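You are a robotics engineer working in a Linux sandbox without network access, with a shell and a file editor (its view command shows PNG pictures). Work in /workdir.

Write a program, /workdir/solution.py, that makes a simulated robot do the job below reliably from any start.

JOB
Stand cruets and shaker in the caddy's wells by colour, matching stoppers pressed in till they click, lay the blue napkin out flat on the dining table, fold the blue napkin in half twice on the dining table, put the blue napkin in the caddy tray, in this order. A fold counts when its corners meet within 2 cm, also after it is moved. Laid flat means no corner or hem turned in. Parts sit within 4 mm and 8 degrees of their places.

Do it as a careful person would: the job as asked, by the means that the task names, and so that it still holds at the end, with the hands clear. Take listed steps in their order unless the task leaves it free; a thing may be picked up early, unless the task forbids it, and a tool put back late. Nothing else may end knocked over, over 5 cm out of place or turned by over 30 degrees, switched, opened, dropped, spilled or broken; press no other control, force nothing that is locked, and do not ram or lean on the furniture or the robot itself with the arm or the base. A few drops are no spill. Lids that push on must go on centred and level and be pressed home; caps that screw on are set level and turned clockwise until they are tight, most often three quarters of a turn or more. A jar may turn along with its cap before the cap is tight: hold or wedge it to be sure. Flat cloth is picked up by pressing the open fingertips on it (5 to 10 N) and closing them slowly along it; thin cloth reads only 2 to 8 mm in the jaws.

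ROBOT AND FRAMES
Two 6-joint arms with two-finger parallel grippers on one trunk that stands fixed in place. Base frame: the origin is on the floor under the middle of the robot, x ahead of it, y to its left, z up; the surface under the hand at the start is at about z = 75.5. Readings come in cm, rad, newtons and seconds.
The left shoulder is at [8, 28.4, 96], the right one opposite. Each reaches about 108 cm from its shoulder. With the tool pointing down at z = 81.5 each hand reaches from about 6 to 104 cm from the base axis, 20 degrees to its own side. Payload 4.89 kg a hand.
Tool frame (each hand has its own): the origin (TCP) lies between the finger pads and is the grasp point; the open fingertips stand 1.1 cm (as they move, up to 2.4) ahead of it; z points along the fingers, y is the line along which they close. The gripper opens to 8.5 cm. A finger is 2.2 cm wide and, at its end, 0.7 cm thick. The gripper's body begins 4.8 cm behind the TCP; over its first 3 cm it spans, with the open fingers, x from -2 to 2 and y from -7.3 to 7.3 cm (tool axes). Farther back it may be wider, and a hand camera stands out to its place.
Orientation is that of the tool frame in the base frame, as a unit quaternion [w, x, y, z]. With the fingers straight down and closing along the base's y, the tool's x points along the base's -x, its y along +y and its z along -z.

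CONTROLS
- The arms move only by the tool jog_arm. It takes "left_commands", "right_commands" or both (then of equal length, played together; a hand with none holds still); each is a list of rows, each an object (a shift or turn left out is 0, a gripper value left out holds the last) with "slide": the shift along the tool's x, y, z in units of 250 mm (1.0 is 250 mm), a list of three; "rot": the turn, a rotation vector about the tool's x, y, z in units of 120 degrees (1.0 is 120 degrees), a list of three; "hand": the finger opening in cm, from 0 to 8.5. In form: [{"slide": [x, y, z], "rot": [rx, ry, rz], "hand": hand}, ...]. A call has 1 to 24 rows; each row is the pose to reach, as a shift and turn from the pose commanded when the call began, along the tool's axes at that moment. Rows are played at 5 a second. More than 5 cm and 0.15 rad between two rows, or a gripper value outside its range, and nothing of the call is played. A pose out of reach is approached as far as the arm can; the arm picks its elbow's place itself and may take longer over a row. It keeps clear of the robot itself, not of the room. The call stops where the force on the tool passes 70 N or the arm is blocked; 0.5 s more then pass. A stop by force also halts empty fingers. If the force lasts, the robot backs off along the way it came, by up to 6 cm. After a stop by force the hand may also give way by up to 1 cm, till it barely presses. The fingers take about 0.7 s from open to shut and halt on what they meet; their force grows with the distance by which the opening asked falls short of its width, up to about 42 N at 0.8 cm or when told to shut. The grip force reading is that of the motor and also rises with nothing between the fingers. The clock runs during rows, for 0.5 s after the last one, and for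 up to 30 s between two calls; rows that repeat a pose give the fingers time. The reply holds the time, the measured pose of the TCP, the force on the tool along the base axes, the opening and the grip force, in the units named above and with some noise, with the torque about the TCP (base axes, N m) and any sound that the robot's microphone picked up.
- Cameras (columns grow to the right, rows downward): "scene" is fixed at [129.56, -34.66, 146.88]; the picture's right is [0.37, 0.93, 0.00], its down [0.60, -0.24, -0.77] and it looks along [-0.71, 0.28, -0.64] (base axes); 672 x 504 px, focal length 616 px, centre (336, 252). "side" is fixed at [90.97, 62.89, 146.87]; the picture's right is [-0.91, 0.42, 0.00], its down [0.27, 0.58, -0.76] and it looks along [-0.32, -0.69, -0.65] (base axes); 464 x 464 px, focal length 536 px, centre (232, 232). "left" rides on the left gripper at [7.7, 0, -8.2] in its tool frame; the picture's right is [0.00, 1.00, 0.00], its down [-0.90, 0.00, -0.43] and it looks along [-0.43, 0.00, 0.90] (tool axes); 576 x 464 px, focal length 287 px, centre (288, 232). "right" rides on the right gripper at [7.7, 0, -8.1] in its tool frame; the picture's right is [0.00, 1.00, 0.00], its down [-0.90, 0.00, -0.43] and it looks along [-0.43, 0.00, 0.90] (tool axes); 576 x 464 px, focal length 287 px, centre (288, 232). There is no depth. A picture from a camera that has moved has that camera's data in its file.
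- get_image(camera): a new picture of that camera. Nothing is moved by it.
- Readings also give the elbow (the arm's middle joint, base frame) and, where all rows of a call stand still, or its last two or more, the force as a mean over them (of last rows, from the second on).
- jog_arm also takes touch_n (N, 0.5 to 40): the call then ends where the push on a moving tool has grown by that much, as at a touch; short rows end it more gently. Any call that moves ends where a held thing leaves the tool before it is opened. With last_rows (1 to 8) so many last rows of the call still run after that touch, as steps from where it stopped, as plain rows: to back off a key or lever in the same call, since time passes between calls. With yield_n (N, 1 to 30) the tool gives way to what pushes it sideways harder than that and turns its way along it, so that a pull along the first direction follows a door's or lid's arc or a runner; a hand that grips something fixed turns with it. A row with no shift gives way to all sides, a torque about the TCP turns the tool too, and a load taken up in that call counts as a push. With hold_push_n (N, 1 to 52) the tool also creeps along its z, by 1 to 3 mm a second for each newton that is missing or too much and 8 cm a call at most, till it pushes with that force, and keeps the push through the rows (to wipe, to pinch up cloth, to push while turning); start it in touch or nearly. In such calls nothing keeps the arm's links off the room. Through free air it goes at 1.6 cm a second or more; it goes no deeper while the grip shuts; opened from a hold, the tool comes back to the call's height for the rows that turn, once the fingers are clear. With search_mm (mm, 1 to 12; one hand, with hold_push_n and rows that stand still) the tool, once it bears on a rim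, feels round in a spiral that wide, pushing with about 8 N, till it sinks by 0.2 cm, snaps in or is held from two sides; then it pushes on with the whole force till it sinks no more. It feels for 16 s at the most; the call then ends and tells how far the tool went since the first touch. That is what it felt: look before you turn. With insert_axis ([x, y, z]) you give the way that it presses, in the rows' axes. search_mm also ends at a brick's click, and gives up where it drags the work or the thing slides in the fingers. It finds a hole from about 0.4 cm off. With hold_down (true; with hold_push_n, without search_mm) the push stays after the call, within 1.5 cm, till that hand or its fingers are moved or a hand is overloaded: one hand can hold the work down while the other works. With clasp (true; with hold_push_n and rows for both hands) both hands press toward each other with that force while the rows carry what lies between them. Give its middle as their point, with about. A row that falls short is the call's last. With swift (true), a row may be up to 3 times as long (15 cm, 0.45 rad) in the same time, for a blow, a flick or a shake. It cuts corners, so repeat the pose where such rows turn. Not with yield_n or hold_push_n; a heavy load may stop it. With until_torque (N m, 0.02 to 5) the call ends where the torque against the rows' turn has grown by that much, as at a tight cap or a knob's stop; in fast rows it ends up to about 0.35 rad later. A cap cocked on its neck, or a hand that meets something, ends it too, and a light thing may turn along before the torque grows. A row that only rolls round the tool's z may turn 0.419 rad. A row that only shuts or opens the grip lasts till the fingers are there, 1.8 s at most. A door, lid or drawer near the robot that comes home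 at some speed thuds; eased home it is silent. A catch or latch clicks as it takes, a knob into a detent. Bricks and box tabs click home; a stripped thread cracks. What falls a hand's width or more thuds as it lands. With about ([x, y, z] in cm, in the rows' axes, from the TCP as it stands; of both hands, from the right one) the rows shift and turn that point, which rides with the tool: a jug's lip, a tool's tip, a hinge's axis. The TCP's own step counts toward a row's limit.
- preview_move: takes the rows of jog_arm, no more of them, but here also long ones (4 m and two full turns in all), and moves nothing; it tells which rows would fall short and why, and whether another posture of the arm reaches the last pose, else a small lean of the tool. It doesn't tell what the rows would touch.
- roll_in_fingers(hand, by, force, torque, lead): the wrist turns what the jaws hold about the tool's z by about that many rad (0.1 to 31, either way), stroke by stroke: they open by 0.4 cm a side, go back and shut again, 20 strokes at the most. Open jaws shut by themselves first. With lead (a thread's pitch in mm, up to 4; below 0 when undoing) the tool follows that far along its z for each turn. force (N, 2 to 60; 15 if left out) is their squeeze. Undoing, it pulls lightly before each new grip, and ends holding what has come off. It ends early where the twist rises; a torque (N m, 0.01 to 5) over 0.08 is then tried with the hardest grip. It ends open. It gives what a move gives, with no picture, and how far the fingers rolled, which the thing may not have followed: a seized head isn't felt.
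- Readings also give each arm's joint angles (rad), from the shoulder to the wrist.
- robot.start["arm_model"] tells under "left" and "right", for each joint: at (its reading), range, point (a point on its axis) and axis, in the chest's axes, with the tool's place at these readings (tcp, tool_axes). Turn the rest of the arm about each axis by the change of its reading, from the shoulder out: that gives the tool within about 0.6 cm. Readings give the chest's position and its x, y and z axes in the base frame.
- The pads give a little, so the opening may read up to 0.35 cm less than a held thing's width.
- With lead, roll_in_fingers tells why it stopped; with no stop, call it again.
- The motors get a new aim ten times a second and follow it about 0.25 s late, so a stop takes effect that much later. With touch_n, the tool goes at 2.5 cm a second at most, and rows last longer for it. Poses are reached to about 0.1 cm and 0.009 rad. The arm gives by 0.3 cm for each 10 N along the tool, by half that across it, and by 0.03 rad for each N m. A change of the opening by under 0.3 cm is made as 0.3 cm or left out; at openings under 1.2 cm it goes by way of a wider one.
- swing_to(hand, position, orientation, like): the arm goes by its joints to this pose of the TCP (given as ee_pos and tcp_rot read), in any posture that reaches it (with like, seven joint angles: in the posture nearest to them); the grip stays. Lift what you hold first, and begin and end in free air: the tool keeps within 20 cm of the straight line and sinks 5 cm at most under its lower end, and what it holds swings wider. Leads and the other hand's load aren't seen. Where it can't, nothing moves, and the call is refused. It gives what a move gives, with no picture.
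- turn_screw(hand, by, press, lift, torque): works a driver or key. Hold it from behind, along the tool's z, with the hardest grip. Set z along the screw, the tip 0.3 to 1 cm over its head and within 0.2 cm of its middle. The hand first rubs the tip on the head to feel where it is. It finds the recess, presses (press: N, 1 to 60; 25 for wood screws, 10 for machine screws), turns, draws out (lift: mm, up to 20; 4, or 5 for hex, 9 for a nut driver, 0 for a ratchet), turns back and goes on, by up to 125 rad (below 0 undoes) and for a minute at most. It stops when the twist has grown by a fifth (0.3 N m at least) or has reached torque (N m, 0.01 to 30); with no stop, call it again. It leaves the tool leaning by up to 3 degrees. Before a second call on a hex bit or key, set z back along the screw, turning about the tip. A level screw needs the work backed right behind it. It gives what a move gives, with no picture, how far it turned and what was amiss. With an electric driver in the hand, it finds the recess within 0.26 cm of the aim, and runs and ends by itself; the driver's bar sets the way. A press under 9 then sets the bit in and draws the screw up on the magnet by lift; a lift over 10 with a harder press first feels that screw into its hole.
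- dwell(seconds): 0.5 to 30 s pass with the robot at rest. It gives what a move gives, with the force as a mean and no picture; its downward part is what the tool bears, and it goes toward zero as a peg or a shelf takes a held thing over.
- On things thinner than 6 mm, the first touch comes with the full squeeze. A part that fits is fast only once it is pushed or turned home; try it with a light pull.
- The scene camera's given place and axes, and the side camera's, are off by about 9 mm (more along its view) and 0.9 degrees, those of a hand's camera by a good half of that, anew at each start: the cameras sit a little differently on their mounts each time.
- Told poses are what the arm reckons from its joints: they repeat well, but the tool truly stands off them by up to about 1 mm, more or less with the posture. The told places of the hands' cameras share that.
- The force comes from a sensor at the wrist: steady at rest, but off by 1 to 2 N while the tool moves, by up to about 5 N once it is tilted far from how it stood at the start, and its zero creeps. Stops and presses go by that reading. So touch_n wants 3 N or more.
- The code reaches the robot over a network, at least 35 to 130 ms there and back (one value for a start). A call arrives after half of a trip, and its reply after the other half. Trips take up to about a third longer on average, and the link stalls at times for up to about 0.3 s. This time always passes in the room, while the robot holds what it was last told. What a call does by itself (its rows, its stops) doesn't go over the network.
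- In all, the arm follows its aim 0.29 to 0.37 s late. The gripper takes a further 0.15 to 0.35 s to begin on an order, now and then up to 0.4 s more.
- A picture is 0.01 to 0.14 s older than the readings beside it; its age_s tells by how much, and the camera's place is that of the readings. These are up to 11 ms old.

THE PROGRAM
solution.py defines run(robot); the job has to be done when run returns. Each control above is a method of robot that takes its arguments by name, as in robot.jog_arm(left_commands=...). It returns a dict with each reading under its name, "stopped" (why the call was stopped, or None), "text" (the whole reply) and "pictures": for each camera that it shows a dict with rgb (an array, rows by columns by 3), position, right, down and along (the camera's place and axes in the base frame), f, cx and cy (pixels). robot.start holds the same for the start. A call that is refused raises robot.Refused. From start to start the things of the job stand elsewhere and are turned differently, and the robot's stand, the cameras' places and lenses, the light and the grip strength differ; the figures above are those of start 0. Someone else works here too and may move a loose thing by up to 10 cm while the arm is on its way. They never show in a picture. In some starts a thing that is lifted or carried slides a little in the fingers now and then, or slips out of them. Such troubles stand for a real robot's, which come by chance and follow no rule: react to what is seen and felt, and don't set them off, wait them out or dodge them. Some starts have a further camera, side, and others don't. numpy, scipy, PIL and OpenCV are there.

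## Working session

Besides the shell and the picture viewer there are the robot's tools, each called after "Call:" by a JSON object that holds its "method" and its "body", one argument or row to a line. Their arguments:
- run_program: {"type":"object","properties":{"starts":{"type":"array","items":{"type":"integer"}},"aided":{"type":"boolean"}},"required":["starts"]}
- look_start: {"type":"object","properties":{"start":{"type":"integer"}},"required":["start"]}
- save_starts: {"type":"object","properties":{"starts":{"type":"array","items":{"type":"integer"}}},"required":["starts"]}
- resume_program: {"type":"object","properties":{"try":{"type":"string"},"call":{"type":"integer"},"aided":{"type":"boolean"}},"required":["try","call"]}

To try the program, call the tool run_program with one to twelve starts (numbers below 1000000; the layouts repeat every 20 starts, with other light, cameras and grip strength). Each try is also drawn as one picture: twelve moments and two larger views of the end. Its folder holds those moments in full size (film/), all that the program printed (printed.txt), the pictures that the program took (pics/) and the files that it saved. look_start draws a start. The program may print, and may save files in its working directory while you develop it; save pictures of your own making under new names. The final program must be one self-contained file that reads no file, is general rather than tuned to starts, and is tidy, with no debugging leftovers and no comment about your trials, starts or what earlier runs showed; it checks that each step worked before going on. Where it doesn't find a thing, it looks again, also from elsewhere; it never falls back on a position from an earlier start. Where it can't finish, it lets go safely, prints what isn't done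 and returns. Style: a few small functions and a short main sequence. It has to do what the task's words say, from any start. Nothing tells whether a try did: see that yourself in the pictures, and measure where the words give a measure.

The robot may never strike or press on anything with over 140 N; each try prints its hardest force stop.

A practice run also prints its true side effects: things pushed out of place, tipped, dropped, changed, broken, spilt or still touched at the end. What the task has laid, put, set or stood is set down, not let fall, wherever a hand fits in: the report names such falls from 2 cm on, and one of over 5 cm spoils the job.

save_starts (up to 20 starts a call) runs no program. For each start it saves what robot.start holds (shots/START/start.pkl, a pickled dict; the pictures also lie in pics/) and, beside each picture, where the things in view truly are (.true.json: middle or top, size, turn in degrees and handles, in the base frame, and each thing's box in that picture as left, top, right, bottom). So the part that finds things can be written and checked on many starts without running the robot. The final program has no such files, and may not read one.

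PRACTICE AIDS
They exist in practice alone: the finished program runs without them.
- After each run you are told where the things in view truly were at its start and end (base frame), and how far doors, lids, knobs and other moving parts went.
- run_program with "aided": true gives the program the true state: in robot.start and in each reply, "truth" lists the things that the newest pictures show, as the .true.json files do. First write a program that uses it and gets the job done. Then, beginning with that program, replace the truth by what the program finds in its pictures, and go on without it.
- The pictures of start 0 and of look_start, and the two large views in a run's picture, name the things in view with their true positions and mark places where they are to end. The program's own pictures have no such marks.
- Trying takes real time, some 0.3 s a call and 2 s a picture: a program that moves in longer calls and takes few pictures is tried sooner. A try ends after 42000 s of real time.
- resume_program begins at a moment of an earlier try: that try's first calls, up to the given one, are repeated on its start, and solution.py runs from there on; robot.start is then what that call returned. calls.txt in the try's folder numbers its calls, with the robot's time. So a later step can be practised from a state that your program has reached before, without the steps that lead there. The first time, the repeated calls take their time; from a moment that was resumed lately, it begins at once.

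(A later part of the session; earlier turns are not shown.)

```bash
cd /workdir; cat src/c_survey.py src/d_parts.py
```

```text
# ---- Looking round the table ----

LOOKOUTS = np.array([(x, y) for x in (55, 72, 89) for y in range(-54, 55, 18)], float)


class Table:
    """What is known of the table: its near edge and where the things on it are."""

    def __init__(self, caddy, drying_tray, napkin):
        self.caddy, self.drying_tray, self.napkin = caddy, drying_tray, napkin
        self.edge, self.wells, self.loose, self.seated = 0.0, {}, {}, []

    def well(self, part):
        return self.caddy.outer(self.wells[part.colour])

    def row_of_wells(self):
        return Box(self.caddy.outer(WELLS.mean(0)), self.caddy.heading, np.ptp(WELLS, axis=0) / 2 + 3, RIM)

    def holders(self):
        return [self.caddy, self.row_of_wells(), self.drying_tray]

    def floor(self, xy):
        return FLOOR - 0.05 if min(box.gap(xy) for box in self.holders()) < 0 else 0.0

    def parts(self):
        seated = [Box(self.well(part), 0, (1.7, 1.7), FLOOR + height_of(CRUET) + 1.2) for part in self.seated]
        return [*self.loose.values(), *seated]

    def obstacles(self):
        return [*self.holders(), box_of(self.napkin.outline, 5), *self.parts()]

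    def note(self, part, sighting):
        """Keeps the room that a loose part takes up."""
        half = (height_of(part.shape) / 2 if sighting.tilt % 180 else radius_of(part.shape), radius_of(part.shape))
        top = self.floor(sighting.xy) + 2 * middle_height(part.shape, sighting.tilt)
        self.loose[part] = Box(sighting.xy, sighting.heading, half, top)


def hand_for(xy):
    """The right hand, which serves the caddy, wherever it reaches well."""
    return 'right' if length(xy - ARM_BASE['right']) < 82 or xy[1] < 0 else 'left'


def lift_clear(bot, hand):
    if bot.height(hand) < 14:
        bot.go(hand, Aim(z=15, lean=UPRIGHT))


def park(bot, *hands):
    for hand in hands:
        rest = np.array([55, 52 * SIDE[hand]])
        if length(bot.place(hand) - rest) > 1:
            lift_clear(bot, hand)
            bot.go(hand, Aim(rest, 22, 0, UPRIGHT, OPEN))


def look_aim(xy, height, yaw):
    """Where a hand's camera has a place in good view from so high above the table."""
    return Aim(xy + unit(yaw) * (7.7 - 0.24 * height), height - 10.5, yaw, UPRIGHT, OPEN)


def look(bot, hand, xy, height, yaw=0):
    aim = look_aim(xy, height, yaw)
    bot.go(hand, Aim(z=max(bot.height(hand), min(aim.z, 16)), lean=UPRIGHT), aim, Aim())
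    return bot.view(hand)


def glimpse(bot, spot):
    """Roughly where a thing is, by the first camera that shows it with the arms out of the way."""
    park(bot, *HANDS)
    seen = (spot(bot.view(camera), WORKSPACE.xy, 50) for camera in ('scene', *HANDS))
    return next(filter(None, seen), WORKSPACE).xy


def find(bot, spot, name, height, near=None):
    """Looks for a thing near a place, then all over the table, till looks from two sides agree on it."""
    near = glimpse(bot, spot) if near is None else near
    places, sightings = [near] * 3 + list(LOOKOUTS[np.argsort(length(LOOKOUTS - near))]), []
    hand = hand_for(near)
    for _, yaw in zip(range(len(places) + 6), cycle((-60, 0, 60))):
        place = places.pop(0) if places else near
        if length(place - near) > 3:
            hand, near = hand_for(place), place
        park(bot, OTHER[hand])
        found = spot(look(bot, hand, place, height, yaw), place, 13)
        if found and WORKSPACE.gap(found.xy) < 0:
            tolerance = (0.03 + 0.005 * len(sightings)) * height
            if any(length(found.xy - earlier.xy) < tolerance for earlier in sightings[-2:]):
                return found
            sightings.append(found)
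            places[:0] = [found.xy] * 2
    raise Trouble(f'the {name} was not found')


def follow_caddy(bot, table, hidden=0.0):
    """Looks at the caddy from where the right hand is, or from higher up, till it is seen to stand still."""
    for _ in range(10):
        last = table.caddy
        seen = spot_caddy(bot.view('right'), last.xy, 12, last.heading + np.arange(-28, 29, 4), hidden)
        table.caddy = seen or last
        if seen is None:
            bot.go('right', Aim(z=min(bot.height('right') + 5, 30)), Aim())
        elif length(seen.xy - last.xy) < 0.4:
            return
        else:
            bot.wait(1)
    raise Trouble('the caddy was lost from sight')


def fit_mount(pictures, marks):
    """The camera's correction under which all pictures agree on the marks' places, and how well they do."""
    fit = np.r_[np.zeros(6), np.ravel([mark[0] for mark in marks])]
    for reach in (2.3, 0.5):
        seen = []
        for picture in pictures:
            view = View(picture, fit[:6])
            for k, (_, z, radii) in enumerate(marks):
                score, xy = find_circles(view, fit[6 + 2 * k:8 + 2 * k], z, radii, reach)
                seen += [(picture, k, view.pixels(at_height(xy, z)), z)] if score > 0.15 else []

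        def misses(x):
            gaps = [View(picture, x[:6]).on_plane(pixel, z) - x[6 + 2 * k:8 + 2 * k] for picture, k, pixel, z in seen]
            return np.r_[np.ravel(gaps) / 0.05, x[:3] / 0.5, x[3:6] / 0.009]

        fit = least_squares(misses, least_squares(misses, fit, loss='soft_l1').x, loss='cauchy').x
    return fit[:6], (abs(misses(fit)[:-6]) < 3).sum() / (2 * len(pictures) * len(marks))


def calibrate(bot, marks):
    """Finds how the hand cameras sit on their mounts from level circles (xy, z, radii) seen from several sides."""
    middles = [np.mean([mark[0] for mark in circles], 0) for circles in marks if circles]
    require(len(middles) == 2 and middles[0][1] - middles[1][1] > 35, 'each hand needs marks on its own side')
    pictures = {hand: [] for hand in HANDS}
    for shift, height, yaw in (((0, 0), 26, -90), ((0, 11), 34, 0), ((-5, -9), 26, 0), ((0, 0), 26, 90)):
        bot.move({hand: [look_aim(middle + shift, height, yaw), Aim()] for hand, middle in zip(pictures, middles)})
        for hand in pictures:
            pictures[hand].append(bot.view(hand).picture)
    for hand, circles in zip(pictures, marks):
        bot.mount[hand], agreement = fit_mount(pictures[hand], circles)
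        require(agreement > 0.6, f'the {hand} camera could not be calibrated')


def feel_edge(bot, table):
    """Lowers the shut fingers in front of the table and feels for its edge."""
    x, y = table.napkin.outline[:, 0].min() - 12, table.napkin.xy[1]
    for back in range(7, 22, 7):
        bot.go('right', Aim(z=max(bot.height('right'), 12)), Aim((x - back, y), 4, 90, UPRIGHT, SHUT))
        if not bot.go('right', Aim(z=-1.5), touch_n=4):
            touched = bot.go('right', Aim((x + 12, y)), step=0.4, touch_n=3)
            edge = bot.place('right')[0] + 0.7
            bot.go('right', Aim((edge - 3, y)), Aim(z=14))
            require(touched, "the table's edge was not felt")
            return edge
    raise Trouble("the table's edge was not found")


def survey(bot):
    """Finds the things of the job and the table's edge, and calibrates the hand cameras on the way."""
    table = Table(find(bot, spot_caddy, 'caddy', 36), find(bot, spot_drying_tray, 'drying tray', 38),
                  find(bot, spot_napkin, 'napkin', 40))
    table.edge = feel_edge(bot, table)
    tops = []
    for part in BOTTLES + STOPPERS:
        sighting = locate(bot, table, part, table.drying_tray.xy, 28)
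        table.note(part, sighting)
        tops += [(sighting.xy, table.loose[part].top, part.shape.rims)] if sighting.tilt == 0 else []
    calibrate(bot, [tops, [(well, RIM, RING) for well in table.caddy.outer(WELLS)]])
    table.caddy = find(bot, spot_caddy, 'caddy', 30, table.caddy.xy)
    table.wells = well_colours(bot.view(hand_for(table.caddy.xy)), table.caddy)
    return table


def locate(bot, table, part, near, height=22):
    """Finds a part on the table, where no well or other part lies in the line of sight."""
    taken = [*table.parts(), *(Box(well, 0, (1.2, 1.2), RIM) for well in table.caddy.outer(WELLS))]

    def allowed(view, xy):
        pixel = view.pixels(at_height(xy, 1.5))
        gaps = (box.gap(view.on_plane(pixel, z)) for box in taken for z in np.linspace(1.5, box.top, 5))
        return xy[0] > table.edge and min(gaps) > 0.6

    return find(bot, partial(spot_part, part, table.floor, allowed), part.name, height, near)


# ---- Cruets, shaker and stoppers ----

def free_spot(table):
    """A place that both hands reach with the tool upright, well clear of the things and of the table's edge."""
    places = grid((table.caddy.xy + table.drying_tray.xy) / 2, 24, 1).reshape(-1, 2)
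    places = places[(length(places - ARM_BASE['left']) < 87) & (length(places - ARM_BASE['right']) < 80)]
    room = np.min([box.gap(places) for box in table.obstacles()], 0)
    inland = places[:, 0] - table.edge
    return places[np.argmax(np.minimum(np.minimum(room, 6), inland - 5) + 0.1 * inland)]


def free_yaw(table, xy, opening, liked):
    """The yaw nearest to the liked one at which the open fingers have room on both sides of a place."""
    yaws = np.arange(-135, 136, 15)
    fingers = xy + np.multiply.outer((-1, 1), (opening / 2 + 0.7) * unit(yaws + 90).T)
    room = np.min([abs(box.gap(fingers)) for box in table.obstacles()], (0, 1))
    return yaws[np.argmax(np.minimum(room, 2.2) - abs(yaws - liked) / 500)]


def jaws_for(part):
    return 2 * radius_of(part.shape) + 2.2


def grasp(bot, hand, part, xy, z, yaw, lean=UPRIGHT):
    """Comes down on a part with care and shuts the fingers on it."""
    bot.go(hand, Aim(xy, max(z + 6, 11), yaw, lean, jaws_for(part)))
    bot.go(hand, Aim(z=z), touch_n=5)
    require(bot.height(hand) < z + 1.5, f'the fingers met something above the {part.name}')
    bot.go(hand, Aim(grip=SHUT))
    require(1 < bot.opening(hand) < 2 * radius_of(part.shape) + 0.4, f'the {part.name} is not in the fingers')


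def pick(bot, table, hand, part, sighting, yaw, hold):
    """Grasps a part from above with the fingertips so high over what it rests on."""
    grasp(bot, hand, part, thick_end(part, sighting), table.floor(sighting.xy) + hold, yaw)


def thick_end(part, sighting):
    """Where a part is grasped: its middle, but a lying stopper's head."""
    return sighting.xy + 0.35 * unit(sighting.heading) * (part.shape is STOPPER and sighting.tilt % 180 > 0)


def carry(bot, table, hand, route, yaw, hold, girth=2.6):
    """Takes what a hand holds along a route, just high enough to clear the things on it."""
    stops = [bot.place(hand), *route]
    way = np.vstack([np.linspace(a, b, int(length(b - a) / 2) + 2) for a, b in zip(stops, stops[1:])])
    tops = maximum_filter1d(np.max([box.top * (box.gap(way) < girth) for box in table.obstacles()], 0), 3)
    yaws = np.interp(range(len(way)), (0, len(way) - 1), (bot.posture(hand)[3], yaw))
    bot.go(hand, *(Aim(xy, top + hold + 3.2, turn, grip=SHUT) for xy, top, turn in zip(way, tops, yaws)), step=2.2)
    require(bot.opening(hand) > 1, 'what the hand carried has slipped out')


def open_and_rise(bot, hand, opening):
    bot.go(hand, Aim(grip=opening))
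    bot.go(hand, Aim(z=max(bot.height(hand) + 3, 13)))


def set_down(bot, hand, part):
    """Lowers a part till it stands and lets go of it."""
    bot.go(hand, Aim(z=0.1, grip=SHUT), step=0.3, touch_n=3)
    open_and_rise(bot, hand, jaws_for(part))


def shift(bot, table, hand, part, sighting):
    """Brings a part to a free spot; one that lies is turned so that its top points away from the robot."""
    if sighting.tilt % 180:
        yaw = sighting.heading if abs(sighting.heading) <= 135 else wrapped(sighting.heading, 180)
        end_yaw, hold, girth = np.clip(wrapped(yaw - sighting.heading), -135, 135), 0.3, 4.8
    else:
        yaw = end_yaw = free_yaw(table, sighting.xy, jaws_for(part), 0)
        hold, girth = 0.4 if part.shape is STOPPER else 1.6, 2.6
    pick(bot, table, hand, part, sighting, yaw, hold)
    carry(bot, table, hand, [free_spot(table)], end_yaw, hold, girth)
    set_down(bot, hand, part)


def tip_up(bot, part, sighting):
    """Grasps a lying part with the tool leaning over its top, and leans the tool back till the part stands."""
    way, turn = unit(sighting.heading), min(sighting.tilt, 90)
    low = 0.2 + 1.1 * unit(0.55 * turn)[1]
    grasp(bot, 'right', part, thick_end(part, sighting) - 0.3 * way, low, sighting.heading, 0.55 * turn * way)
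    bot.go('right', Aim(z=height_of(part.shape) / 2 + 3, grip=SHUT), Aim(lean=-0.45 * turn * way, grip=SHUT), step=2)
    set_down(bot, 'right', part)


def lower_into(bot, xy, seat, margin):
    """Lowers the right hand to a seat, feeling round for the hole if it stops short; returns whether it got in."""
    bot.go('right', Aim(xy, grip=SHUT))
    bot.go('right', Aim(z=seat - 0.6, grip=SHUT), step=0.3, touch_n=4)
    if bot.height('right') > seat + margin:
        bot.go('right', Aim(), Aim(), hold_push_n=8, search_mm=4)
    return seat - 0.5 < bot.height('right') < seat + margin and bot.opening('right') > 1


def press_home(bot):
    """Presses harder and harder till the stopper clicks; returns whether it did."""
    for push in (15, 25, 35, 50):
        if 'snap' not in bot.heard:
            bot.go('right', *[Aim()] * 4, hold_push_n=push)
    bot.go('right', Aim(z=bot.height('right') - 0.03 * min(-bot.force('right')[2], 0)))
    return 'snap' in bot.heard


def seat_height(part):
    """How high the foot of a seated part is."""
    return FLOOR + (height_of(CRUET) - 0.8 if part.shape is STOPPER else 0)


def seat(bot, table, part, sighting):
    """Stands a bottle in its well or presses a stopper into its cruet; if it does not go in, it is put back."""
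    stopper, yaw = part.shape is STOPPER, wrapped(table.caddy.heading + 45, 180) - 135
    hold = 1.0 if stopper else RIM - FLOOR + 0.4
    pick(bot, table, 'right', part, sighting, free_yaw(table, sighting.xy, jaws_for(part), yaw), hold)
    carry(bot, table, 'right', [table.well(part) - 7 * unit(table.caddy.heading), table.well(part)], yaw, hold)
    follow_caddy(bot, table)
    while length(bot.place('right') - table.well(part)) > 1.5:
        bot.go('right', Aim(z=max(bot.height('right'), 14)), Aim(table.well(part)), Aim(), step=2.2)
        follow_caddy(bot, table)
    if stopper:
        score, mouth = find_circles(bot.view('right'), table.well(part), FLOOR + height_of(CRUET), CRUET.rims, 0.7)
        done = score > 0.15 and lower_into(bot, mouth, seat_height(part) + hold, 0.5)
    else:
        _, well = find_circles(bot.view('right'), table.well(part), RIM, RING, 0.2)
        done = lower_into(bot, well, seat_height(part) + hold, 1.5)
    if not done and 'snap' not in bot.heard:
        carry(bot, table, 'right', [free_spot(table)], yaw, hold + 1)
        set_down(bot, 'right', part)
        return
    if not stopper or press_home(bot):
        table.seated.append(part)
    open_and_rise(bot, 'right', 2 * radius_of(part.shape) + 1.4)


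def feel_seat(bot, table, part):
    """Feels with the shut fingers whether a part is in its seat after all; a stopper there is pressed home."""
    top = seat_height(part) + height_of(part.shape)
    bot.go('right', Aim(table.well(part), 14, wrapped(table.caddy.heading + 45, 180) - 135), Aim())
    follow_caddy(bot, table)
    bot.go('right', Aim(table.well(part), grip=SHUT), Aim(z=top + 2))
    bot.go('right', Aim(z=top - 1), step=0.3, touch_n=3)
    if abs(bot.height('right') - top) < 0.6:
        table.seated.append(part)
        if part.shape is STOPPER and not any(press_home(bot) for _ in range(3)):
            print(f'The {part.name} is in its cruet, but gave no click.')
    bot.go('right', Aim(z=14))


def advance(bot, table, hand, part, sighting):
    """The next move on a part's way from wherever and however it rests to its seat."""
    clear = min(box.gap(sighting.xy) for box in table.obstacles()) > 3
    if hand == 'right' and sighting.tilt == 0:
        seat(bot, table, part, sighting)
    elif hand == 'right' and clear and abs(sighting.heading) <= 30:
        tip_up(bot, part, sighting)
    else:
        shift(bot, table, hand, part, sighting)


def bring_home(bot, table, part, may_wait):
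    """Moves a part till it is seated, or till it lies among others and may wait for these to be gone.

    Where the fingers find no room beside a lying part, they come down off centre and roll it free.
    """
    near, mishaps = table.loose.pop(part).xy, 0
    for _ in range(20):
        sighting = locate(bot, table, part, near)
        if sighting.tilt % 180:
            if may_wait and min(box.gap(sighting.xy) for box in table.parts()) < 6:
                return table.note(part, sighting)
            aside = (0, 0, 1.95, -1.95)[mishaps % 4] * unit(sighting.heading + 90)
            sighting = sighting._replace(xy=sighting.xy + aside)
        hand, bot.heard = hand_for(sighting.xy), ''
        park(bot, OTHER[hand])
        try:
            advance(bot, table, hand, part, sighting)
            mishaps = 0
        except Trouble:
            mishaps += 1
            free_hand(bot, hand)
        near = bot.place(hand)
        if part not in table.seated and length(near - table.well(part)) < 6:
            feel_seat(bot, table, part)
        if part in table.seated:
            return
    raise Trouble(f'the {part.name} could not be seated')


def free_hand(bot, hand):
    """After a mishap: sets down what the hand may still hold, opens it and lifts it clear."""
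    bot.wait(1.5)
    if bot.state[hand + '_grip_force'] > 15 and bot.opening(hand) > THIN:
        bot.go(hand, Aim(z=0.1), touch_n=3)
    open_and_rise(bot, hand, min(bot.opening(hand) + 2, OPEN))


def fill_wells(bot, table):
    for parts in (BOTTLES, STOPPERS):
        see_napkin(bot, table)
        for may_wait in (True, False):
            loose = [part for part in parts if part in table.loose]
            for part in sorted(loose, key=lambda each: length(table.loose[each].xy - table.caddy.xy)):
                bring_home(bot, table, part, may_wait)
```

```bash
cd /workdir; cat src/e_cloth.py src/f_main.py
```

```text
# ---- Laying the napkin out flat ----

NAPKIN = 29.5
DIAGONAL = NAPKIN * np.sqrt(2)
PATIENCE = 2700

Corner = namedtuple('Corner', 'score xy inward')
Bite = namedtuple('Bite', 'xy yaw opening')


def see_napkin(bot, table, height=40):
    table.napkin = find(bot, spot_napkin, 'napkin', height, table.napkin.xy)
    return table.napkin.outline


def napkin_site(table, margin=5):
    """The place between the caddy and the drying tray that leaves the napkin this margin and lies most nearly ahead."""
    x, ys = np.clip(72, table.edge + 20, table.edge + 25), np.linspace(table.caddy.xy[1], table.drying_tray.xy[1], 150)
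    cover = grid((table.edge + 20, 0), NAPKIN / 2, 1).reshape(-1, 2)
    room = [min(box.gap(cover + (0, y)).min() for box in table.holders()) for y in ys]
    return np.array([x, ys[np.argmax(np.minimum(room, margin) - abs(ys) / 100)]])


def sharp_corners(outline):
    """The outline's tips in their order, scored by how much they look like a corner of the cloth."""
    def legs(reach):
        return ((np.roll(outline, turn, 0) - outline) @ [1, 1j] for turn in (-reach, reach))

    (ahead, behind), (near_ahead, near_behind) = legs(30), legs(10)
    wide, narrow = (np.angle(b / a, deg=True) % 360 for a, b in ((ahead, behind), (near_ahead, near_behind)))
    straight = ramp(np.minimum(abs(ahead), abs(behind)), 2.3, 2.85)
    scores = 0.05 + straight * np.exp(-((wide - 88) / 35) ** 2) * ramp(narrow, 145, 115)
    tips = np.flatnonzero((narrow == minimum_filter1d(narrow, 40, mode='wrap')) & (narrow < 165))
    return [Corner(scores[k], outline[k], np.angle(ahead[k], deg=True) + wide[k] / 2) for k in tips]


def best_hem(outline):
    """Score and ends, anticlockwise, of the stretch of the outline that is most likely a whole hem."""
    corners, hems = sharp_corners(outline), [(0, None, None)]
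    for k, first in enumerate(corners):
        between = 0
        for second in corners[k + 1:] + corners[:k]:
            hem = second.xy - first.xy
            fits = np.interp(length(hem), (18, 23, 26, 29, 31, 35), (0, 0.6, 0.65, 1, 1, 0))
            fits *= 0.5 + 0.5 * abs(hem[1]) / length(hem)
            hems.append((first.score * second.score * (1.1 - between) * fits, first, second))
            between = max(between, second.score)
    return max(hems, key=lambda hem: hem[0])


def corners_of(outline):
    """The near right, near left, far left and far right corner."""
    return outline[np.argmax(box_of(outline).inner(outline) @ [[-1, -1, 1, 1], [-1, 1, 1, -1]], 0)]


def flaw(outline, side):
    """How far an outline is from a square with this side, at the worst place."""
    box = box_of(outline)
    corners = box.outer(box.half * [(1, 1), (1, -1), (-1, 1), (-1, -1)])
    blunt = length(outline - corners[:, None]).min(1).max() / 1.4
    return max(abs(2 * box.half - side).max(), -box.gap(outline).min(), blunt)


def notch(outline):
    """How deep the outline's deepest notch is, under a chord of 3 cm."""
    behind, ahead = ((np.roll(outline, turn, 0) - outline) @ [1, 1j] for turn in (15, -15))
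    return ((behind.conj() * ahead).imag / abs(ahead - behind)).max()


def touch_down(bot, bites):
    bot.move({hand: [Aim(grip=bite.opening), Aim(z=max(bot.height(hand), 12)),
                     Aim(bite.xy, 12, bite.yaw, UPRIGHT), Aim(z=5)] for hand, bite in bites.items()})
    for hand, bite in bites.items():
        require(bot.go(hand, Aim(z=-0.6 - setback(bite.opening)), step=0.4, touch_n=4), 'a hand found no table')


def gather(bot, bites):
    """Presses the open fingertips on the cloth and closes them slowly along it."""
    touch_down(bot, bites)
    bot.move({hand: [Aim(bite.xy, bot.height(hand) + setback(bite.opening) - setback(grip), grip=grip)
                     for grip in (bite.opening, *np.linspace(bite.opening, 1.3, 6), SHUT, SHUT)]
              for hand, bite in bites.items()}, hold_push_n=13)


def hands_on_cloth(bot, least=THIN):
    """The hands that have at least so much cloth between their fingers."""
    return [hand for hand in HANDS if least < bot.opening(hand) < 1.2]


def holding(bot, hands, least=THIN):
    return set(hands) <= set(hands_on_cloth(bot, least))


def spread_back(bot, ways):
    """Opens the fingers on the table so that the outer one draws the gathered cloth out flat, and lifts them."""
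    grips = (SHUT, SHUT, *np.arange(1.3, 4.4, 0.7), *[4.4] * 4)
    bot.move({hand: [Aim(bot.place(hand) + way * grip / 2, grip=grip) for grip in grips] for hand, way in ways.items()},
             step=0.8, hold_push_n=4)
    bot.move({hand: [Aim(z=12)] for hand in ways}, step=2)


def trail_down(bot, ends, heading, drop, travel, lean=UPRIGHT, floor=0):
    """Lays hanging cloth down by drawing it along the heading; the fingertips stop over the ends."""
    course = ((0, drop + 2), (0.3, 0.85 * drop), (0.6, 0.5 * drop), (0.82, 0.18 * drop), (0.92, 1),
              (1, 0.3 + length(lean) / 60))
    paths = {hand: [Aim(end + (part - 1) * travel * unit(heading), floor + z, lean=lean) for part, z in course]
             for hand, end in ends.items()}
    bot.move({hand: path[:1] for hand, path in paths.items()}, step=2.5)
    bot.move({hand: path[1:] for hand, path in paths.items()}, step=1.8)


def either_side(middle, span, across):
    return {hand: middle + SIDE[hand] * span / 2 * unit(across) for hand in HANDS}


def hang_taut(bot, middle, across, height, longest, yaws):
    """Lifts the napkin and moves the hands apart till it is just taut; returns how far apart they are then."""
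    def span():
        return length(bot.place('left') - bot.place('right'))

    def pull():
        bot.wait(0.5)
        require(holding(bot, HANDS), 'the napkin slipped')
        return (bot.force('right') - bot.force('left'))[:2] @ unit(across) / 2

    ends = either_side(middle, min(span(), longest - 10.5), across)
    bot.move({hand: [Aim(z=12), Aim(xy, height, yaws.get(hand))] for hand, xy in ends.items()}, step=2.5)
    slack = pull()
    bot.move({hand: [Aim(xy)] for hand, xy in either_side(middle, longest, across).items()}, step=0.25, touch_n=3)
    return span() - np.clip(pull() - slack - 0.5, 0, 6) / 5


def take_corners(bot, corners, outward):
    """Gathers up corners; returns for each hand the yaw at which its corner points the outward way.

    Cloth pleats more readily along one diagonal than the other, so a thin bite is repeated crosswise.
    """
    yaws = {}
    for attempt, depth in enumerate((3.25, 3.5, 3.8, 4.1)):
        bites = {}
        for k, (hand, (_, tip, inward)) in enumerate(corners.items()):
            if hand not in hands_on_cloth(bot, FIRM):
                turn = np.clip(wrapped(outward[hand] + 180 - inward), -90, 90)
                yaws[hand] = wrapped(inward + 90 * (attempt + k + 1) + turn / 2, 180) + turn / 2
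                bites[hand] = Bite(tip + depth * unit(inward), yaws[hand] - turn, 4)
        gather(bot, bites)
        if holding(bot, corners, FIRM):
            return yaws
    raise Trouble('a corner was not picked up')


def shake_out(bot, site, first, second):
    """Lifts the napkin by the ends of a hem, so that it falls open, and lays it down on the site."""
    ahead = 1 if second.xy[1] > first.xy[1] else -1
    outward = {hand: bearing((ahead, SIDE[hand])) for hand in HANDS}
    yaws = take_corners(bot, dict(zip(HANDS[::-ahead], (first, second))), outward)
    span = hang_taut(bot, site - (8 * ahead, 0), 90, NAPKIN + 1.7, NAPKIN, yaws)
    trail_down(bot, either_side(site + (10 * ahead, 0), span, 90), 90 - 90 * ahead, NAPKIN - 3, NAPKIN)
    spread_back(bot, {hand: unit(outward[hand]) for hand in HANDS})


def unravel(bot, table):
    """Brings the napkin, which a hand holds anywhere, to lie as a triangle.

    Hanging cloth ends in a corner. The hands take that end in turns till they hold a diagonal.
    """
    site, hand = napkin_site(table), hands_on_cloth(bot)[0]
    for shortfall in range(10, 20, 2):
        other, way = OTHER[hand], 45 * SIDE[hand]
        let_go(bot, other, 3)
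        park(bot, other)
        bot.go(hand, Aim(z=12, lean=UPRIGHT), Aim(site, 25), Aim(z=41, yaw=-way), step=2.5)
        trail_down(bot, {hand: site + 17 * unit(way)}, way, 35, 39)
        table.napkin = spot_napkin(look(bot, other, site - 12 * unit(way), 32), site, 8) or table.napkin
        tip = max(sharp_corners(table.napkin.outline), key=lambda corner: length(corner.xy - bot.place(hand)))
        span = hang_taut(bot, site, way % 180, 26, DIAGONAL, take_corners(bot, {other: tip}, {other: way + 180}))
        if span > DIAGONAL - shortfall:
            trail_down(bot, either_side(site, span - 2.5, way % 180), -way, 21, 26)
            return spread_back(bot, {each: SIDE[each] * unit(way % 180) for each in HANDS})
        hand = other
    raise Trouble('the corners of the napkin were not found')


def draw_apart(bot, tips, pulls, turn, push):
    """Presses the shut fingertips on the cloth and moves each hand away from the other by its pulls in turn."""
    way = bearing(tips['left'] - tips['right'])
    touch_down(bot, {hand: Bite(tip, wrapped(way + turn, 180), SHUT) for hand, tip in tips.items()})
    bot.move({hand: [Aim(), *(Aim(tip + SIDE[hand] * pull * unit(way)) for pull in pulls[hand]), Aim()]
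              for hand, tip in tips.items()}, step=0.4, hold_push_n=push)
    bot.move({hand: [Aim(z=6)] for hand in HANDS}, step=2)


def stretch(bot, corners):
    """Draws opposite corners apart till the diagonals have their length."""
    for left, right in sorted((corners[[1, 3]], corners[[2, 0]]), key=lambda pair: length(pair[0] - pair[1])):
        inset, slack = 1.3 * unit(bearing(left - right)), min(DIAGONAL - length(left - right), 7)
        if slack > 0.4:
            draw_apart(bot, {'left': left - inset, 'right': right + inset}, dict.fromkeys(HANDS, [slack / 2]), 0, 4)


def tug(bot, outline, count):
    """Pins the outline's deepest dent, at a tip if one shows there, and draws the cloth away to undo a pleat."""
    box = box_of(outline)
    tips = [tip.xy for tip in sharp_corners(outline) if box.gap(tip.xy) < box.gap(outline).min() / 3]
    tip = min(tips or outline, key=box.gap)
    inward = bearing(box.xy - tip)
    far = box.outer(np.clip(box.inner(tip + 24 * unit(inward + (0, 40, -40)[count % 3])), 2 - box.half, box.half - 2))
    pinning, drawing = HANDS if far[1] < tip[1] else HANDS[::-1]
    draw_apart(bot, {pinning: tip + (0.2, -0.1)[count % 2] * unit(inward), drawing: far},
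               {pinning: (0, 0), drawing: (4, 2)}, 90, 10)


def lies_free(table, outline):
    return min(box.gap(outline).min() for box in table.holders()) > -0.3 and outline[:, 0].min() > table.edge


def take_any_corner(bot, outline):
    tip = max(sharp_corners(outline), key=lambda corner: corner.score)
    hand = hand_for(tip.xy)
    park(bot, OTHER[hand])
    take_corners(bot, {hand: tip}, {hand: 45 * SIDE[hand]})


def lay_flat(bot, table):
    """Shakes out, stretches and tugs at the napkin till it lies on the free table as a square."""
    flaws, shakes, tugs = [], 0, 0
    while bot.state['t'] < PATIENCE:
        if hands_on_cloth(bot):
            unravel(bot, table)
            flaws, shakes = [], 0
        outline = see_napkin(bot, table)
        free, spread, (score, *hem) = lies_free(table, outline), area(outline) / NAPKIN ** 2, best_hem(outline)
        flaws.append(max(flaw(outline, NAPKIN), 2 * notch(outline)))
        gaining = len(flaws) < 3 or flaws[-1] < flaws[-2] - 0.15
        least_spread, worst_flaw = (0.97, 0.7) if gaining else (0.95, 1 + tugs / 16)
        roughly_square = free and spread > 0.68 and flaws[-1] < 7
        if free and spread > least_spread and flaws[-1] < worst_flaw:
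            return
        if roughly_square and gaining:
            stretch(bot, corners_of(outline))
        elif roughly_square and tugs < 8:
            tug(bot, outline, tugs)
            stretch(bot, corners_of(see_napkin(bot, table)))
            tugs += 1
        elif free and score > 0.02 and (shakes == 0 or spread > 0.65 and shakes < 4):
            shake_out(bot, napkin_site(table), *hem)
            flaws, shakes, tugs = [], shakes + 1, 0
        else:
            take_any_corner(bot, outline)
    raise Trouble('the napkin does not lie flat')


# ---- Folding and stowing the napkin ----
#
# Fingertips that gather on top of folded cloth leave the lower layers behind. So the first fold
# ends with the hems just over the table's edge, where a finger can scoop up all layers at once.

def let_go(bot, hand, opening):
    """Opens the fingers a little and draws them off the cloth along their length."""
    bot.go(hand, Aim(grip=opening), Aim())
    back = bot.position(hand) + bot.rotation(hand).apply([0, 0, -4])
    bot.go(hand, Aim(back[:2], back[2]), Aim(z=max(back[2], 14.5), lean=UPRIGHT), step=2)


def scoop(bot, hand, edge, y, layers):
    """Brings a hand's lower finger up under the overhanging hems and shuts the upper one on all their layers."""
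    def lower_tip(x, z, grip=7):
        x, z = (edge + x, z) + grip / 2 * unit(42) + setback(grip) * unit(-48)
        return Aim((x, y), z, -90, (-42, 0), grip)

    for x in np.linspace(-0.15, 0.05, 5):
        bot.go(hand, lower_tip(-3, 8), lower_tip(-3, 0), lower_tip(-2.5, -3.5), step=3)
        bot.go(hand, lower_tip(x, -3.5), lower_tip(x, -0.5), lower_tip(0.3, 0.45), step=0.7)
        bot.go(hand, *(lower_tip(0.3, 0.45, grip) for grip in (*np.linspace(6.3, 1.3, 8), SHUT, SHUT)))
        if holding(bot, [hand], 0.07 * layers):
            return
        let_go(bot, hand, 2)
    raise Trouble('the hems were not scooped up')


def fold_once(bot, table):
    """Lifts the napkin by its middle line, so that the halves hang together, and lays it along the table's edge.

    The right hand keeps its end of the fold.
    """
    site, corners = napkin_site(table, 1.8), corners_of(table.napkin.outline)
    ends = {'left': corners[[1, 2]].mean(0) + (0.05, 0), 'right': corners[[0, 3]].mean(0) + (0.3, 0)}
    across = bearing(ends['left'] - ends['right'])
    for _ in range(3):
        if not holding(bot, HANDS):
            gather(bot, {hand: Bite(end - 2 * SIDE[hand] * unit(across), across - 90 - 90 * SIDE[hand], 4)
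                         for hand, end in ends.items() if not holding(bot, [hand])})
    require(holding(bot, HANDS), 'the middle of the napkin was not picked up')
    ys = {hand: site[1] + SIDE[hand] * length(bot.place('left') - bot.place('right')) / 2 for hand in HANDS}
    bot.move({hand: [Aim(z=16.7), Aim((table.edge + 10, y), yaw=-90 * SIDE[hand])] for hand, y in ys.items()}, step=2)
    require(holding(bot, HANDS), 'the napkin slipped')
    trail_down(bot, {hand: np.array([table.edge + 12.55, y]) for hand, y in ys.items()}, 0, 12.7, 17, (30, 0))
    let_go(bot, 'left', 2.5)
    middle = np.array([table.edge + 5, site[1]])
    table.napkin = spot_napkin(look(bot, 'left', middle, 30), middle, 5) or table.napkin
    hem = corners_of(table.napkin.outline)[:2]
    require(abs(length(hem[1] - hem[0]) - NAPKIN) < 1.2 and abs(hem[:, 0] - table.edge + 0.8).max() < 1.2,
            'the first fold does not lie along the edge')


def fold_again(bot, table):
    """Rolls the strip's right end over onto its left one, with a hand at each of its corners."""
    right_end, left_end = corners_of(table.napkin.outline)[:2, 1]
    scoop(bot, 'left', table.edge, right_end + 2.3, layers=2)
    require(holding(bot, HANDS), 'the napkin slipped')

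    def aim(hand, part):
        x, y, z = bot.position(hand)
        roll = min(part / 0.85, 1)
        x += 0.7 * SIDE[hand] * np.sin(np.pi * roll) - 0.65 * part
        y += part * (right_end + left_end - 2 * y - 0.1)
        z += np.interp(part, (0, 0.2, 0.4, 0.7, 0.95, 1), (0, 7.2, 9.4, 8.4, 5, 0.7))
        return Aim((x, y), z, SIDE[hand] * (180 * roll - 90), grip=SHUT)

    bot.move({hand: [aim(hand, part) for part in (*np.arange(1, 10) / 10, 0.95, 1)] for hand in HANDS}, step=1)
    bot.go('left', Aim(z=bot.height('left') + 0.3, grip=1.3), Aim(),
           Aim(bot.place('left') - (3.5, 0), lean=(-36, 0)), Aim(z=13, lean=UPRIGHT), step=1)
    let_go(bot, 'right', 2.5)


def fold_twice(bot, table):
    fold_once(bot, table)
    fold_again(bot, table)
    require(flaw(see_napkin(bot, table, 28), NAPKIN / 2 + 0.4) < 1.5, 'the corners of the folds do not meet')


def stow(bot, table):
    """Carries the folded napkin by its corners, tilted so that it hangs flat, and trails it across the caddy's tray."""
    scoop(bot, 'right', table.edge, corners_of(table.napkin.outline)[1, 1] - 3.3, layers=4)
    start, tilt = bot.place('right'), 28
    bot.go('right', Aim(start + (2, 0), 4.5), Aim(start + (8, -3), 13), Aim(start + (11, -4), 22, lean=(0, -tilt)),
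           step=2)
    bot.go('right', Aim(table.caddy.xy, yaw=-tilt, lean=tilt * unit(-tilt)), step=2.5)
    with suppress(Trouble):
        follow_caddy(bot, table, hidden=0.3)
    require(holding(bot, ['right']), 'the folded napkin slipped')
    tray = Box(table.caddy.xy, wrapped(table.caddy.heading, 90) + 90)
    behind = tray.heading - tilt
    bot.go('right', Aim(yaw=behind - 90))
    trail_down(bot, {'right': tray.outer((-5.7, 4.2))}, behind + 180, 17, 21,
               tilt * unit(behind - 90) - 10 * unit(behind), FLOOR + 0.5)
    let_go(bot, 'right', 2)
    table.napkin = table.napkin._replace(xy=table.caddy.xy)
    outline = see_napkin(bot, table, 28)
    require(table.caddy.gap(outline).max() < 0 and flaw(outline, NAPKIN / 2 + 0.4) < 3,
            'the napkin is not neatly in the tray')


# ---- The job ----

def retried(times, attempt, recover):
    """Makes attempts till one works, recovering after each that does not."""
    for left in reversed(range(times)):
        try:
            return attempt()
        except Trouble:
            recover()
            if not left:
                raise


def run(robot):
    bot = Bot(robot)
    steps = ['bottles in their wells and stoppered', 'napkin laid flat', 'napkin folded twice', 'napkin in the caddy']
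    done = 0

    def napkin_steps():
        nonlocal done
        for done, step in enumerate((lay_flat, fold_twice, stow), 1):
            step(bot, table)

    try:
        table = retried(3, partial(survey, bot), partial(park, bot, *HANDS))
        fill_wells(bot, table)
        retried(12, napkin_steps, partial(bot.wait, 1))
    except Trouble as trouble:
        print(f'Stopped because {trouble}. Not done: {"; ".join(steps[done:])}.')
        for hand in HANDS:
            with suppress(Trouble):
                free_hand(bot, hand)
    for hand in HANDS:
        with suppress(Trouble):
            park(bot, hand)
```

```bash
cd /workdir; cat src/[a-y]_*.py > solution.py; python -m py_compile solution.py && cp solution.py versions/v2.py; grep -n "truth\|open(\|pickle\|imwrite" solution.py; wc -l solution.py
```

```text
1254 solution.py
```

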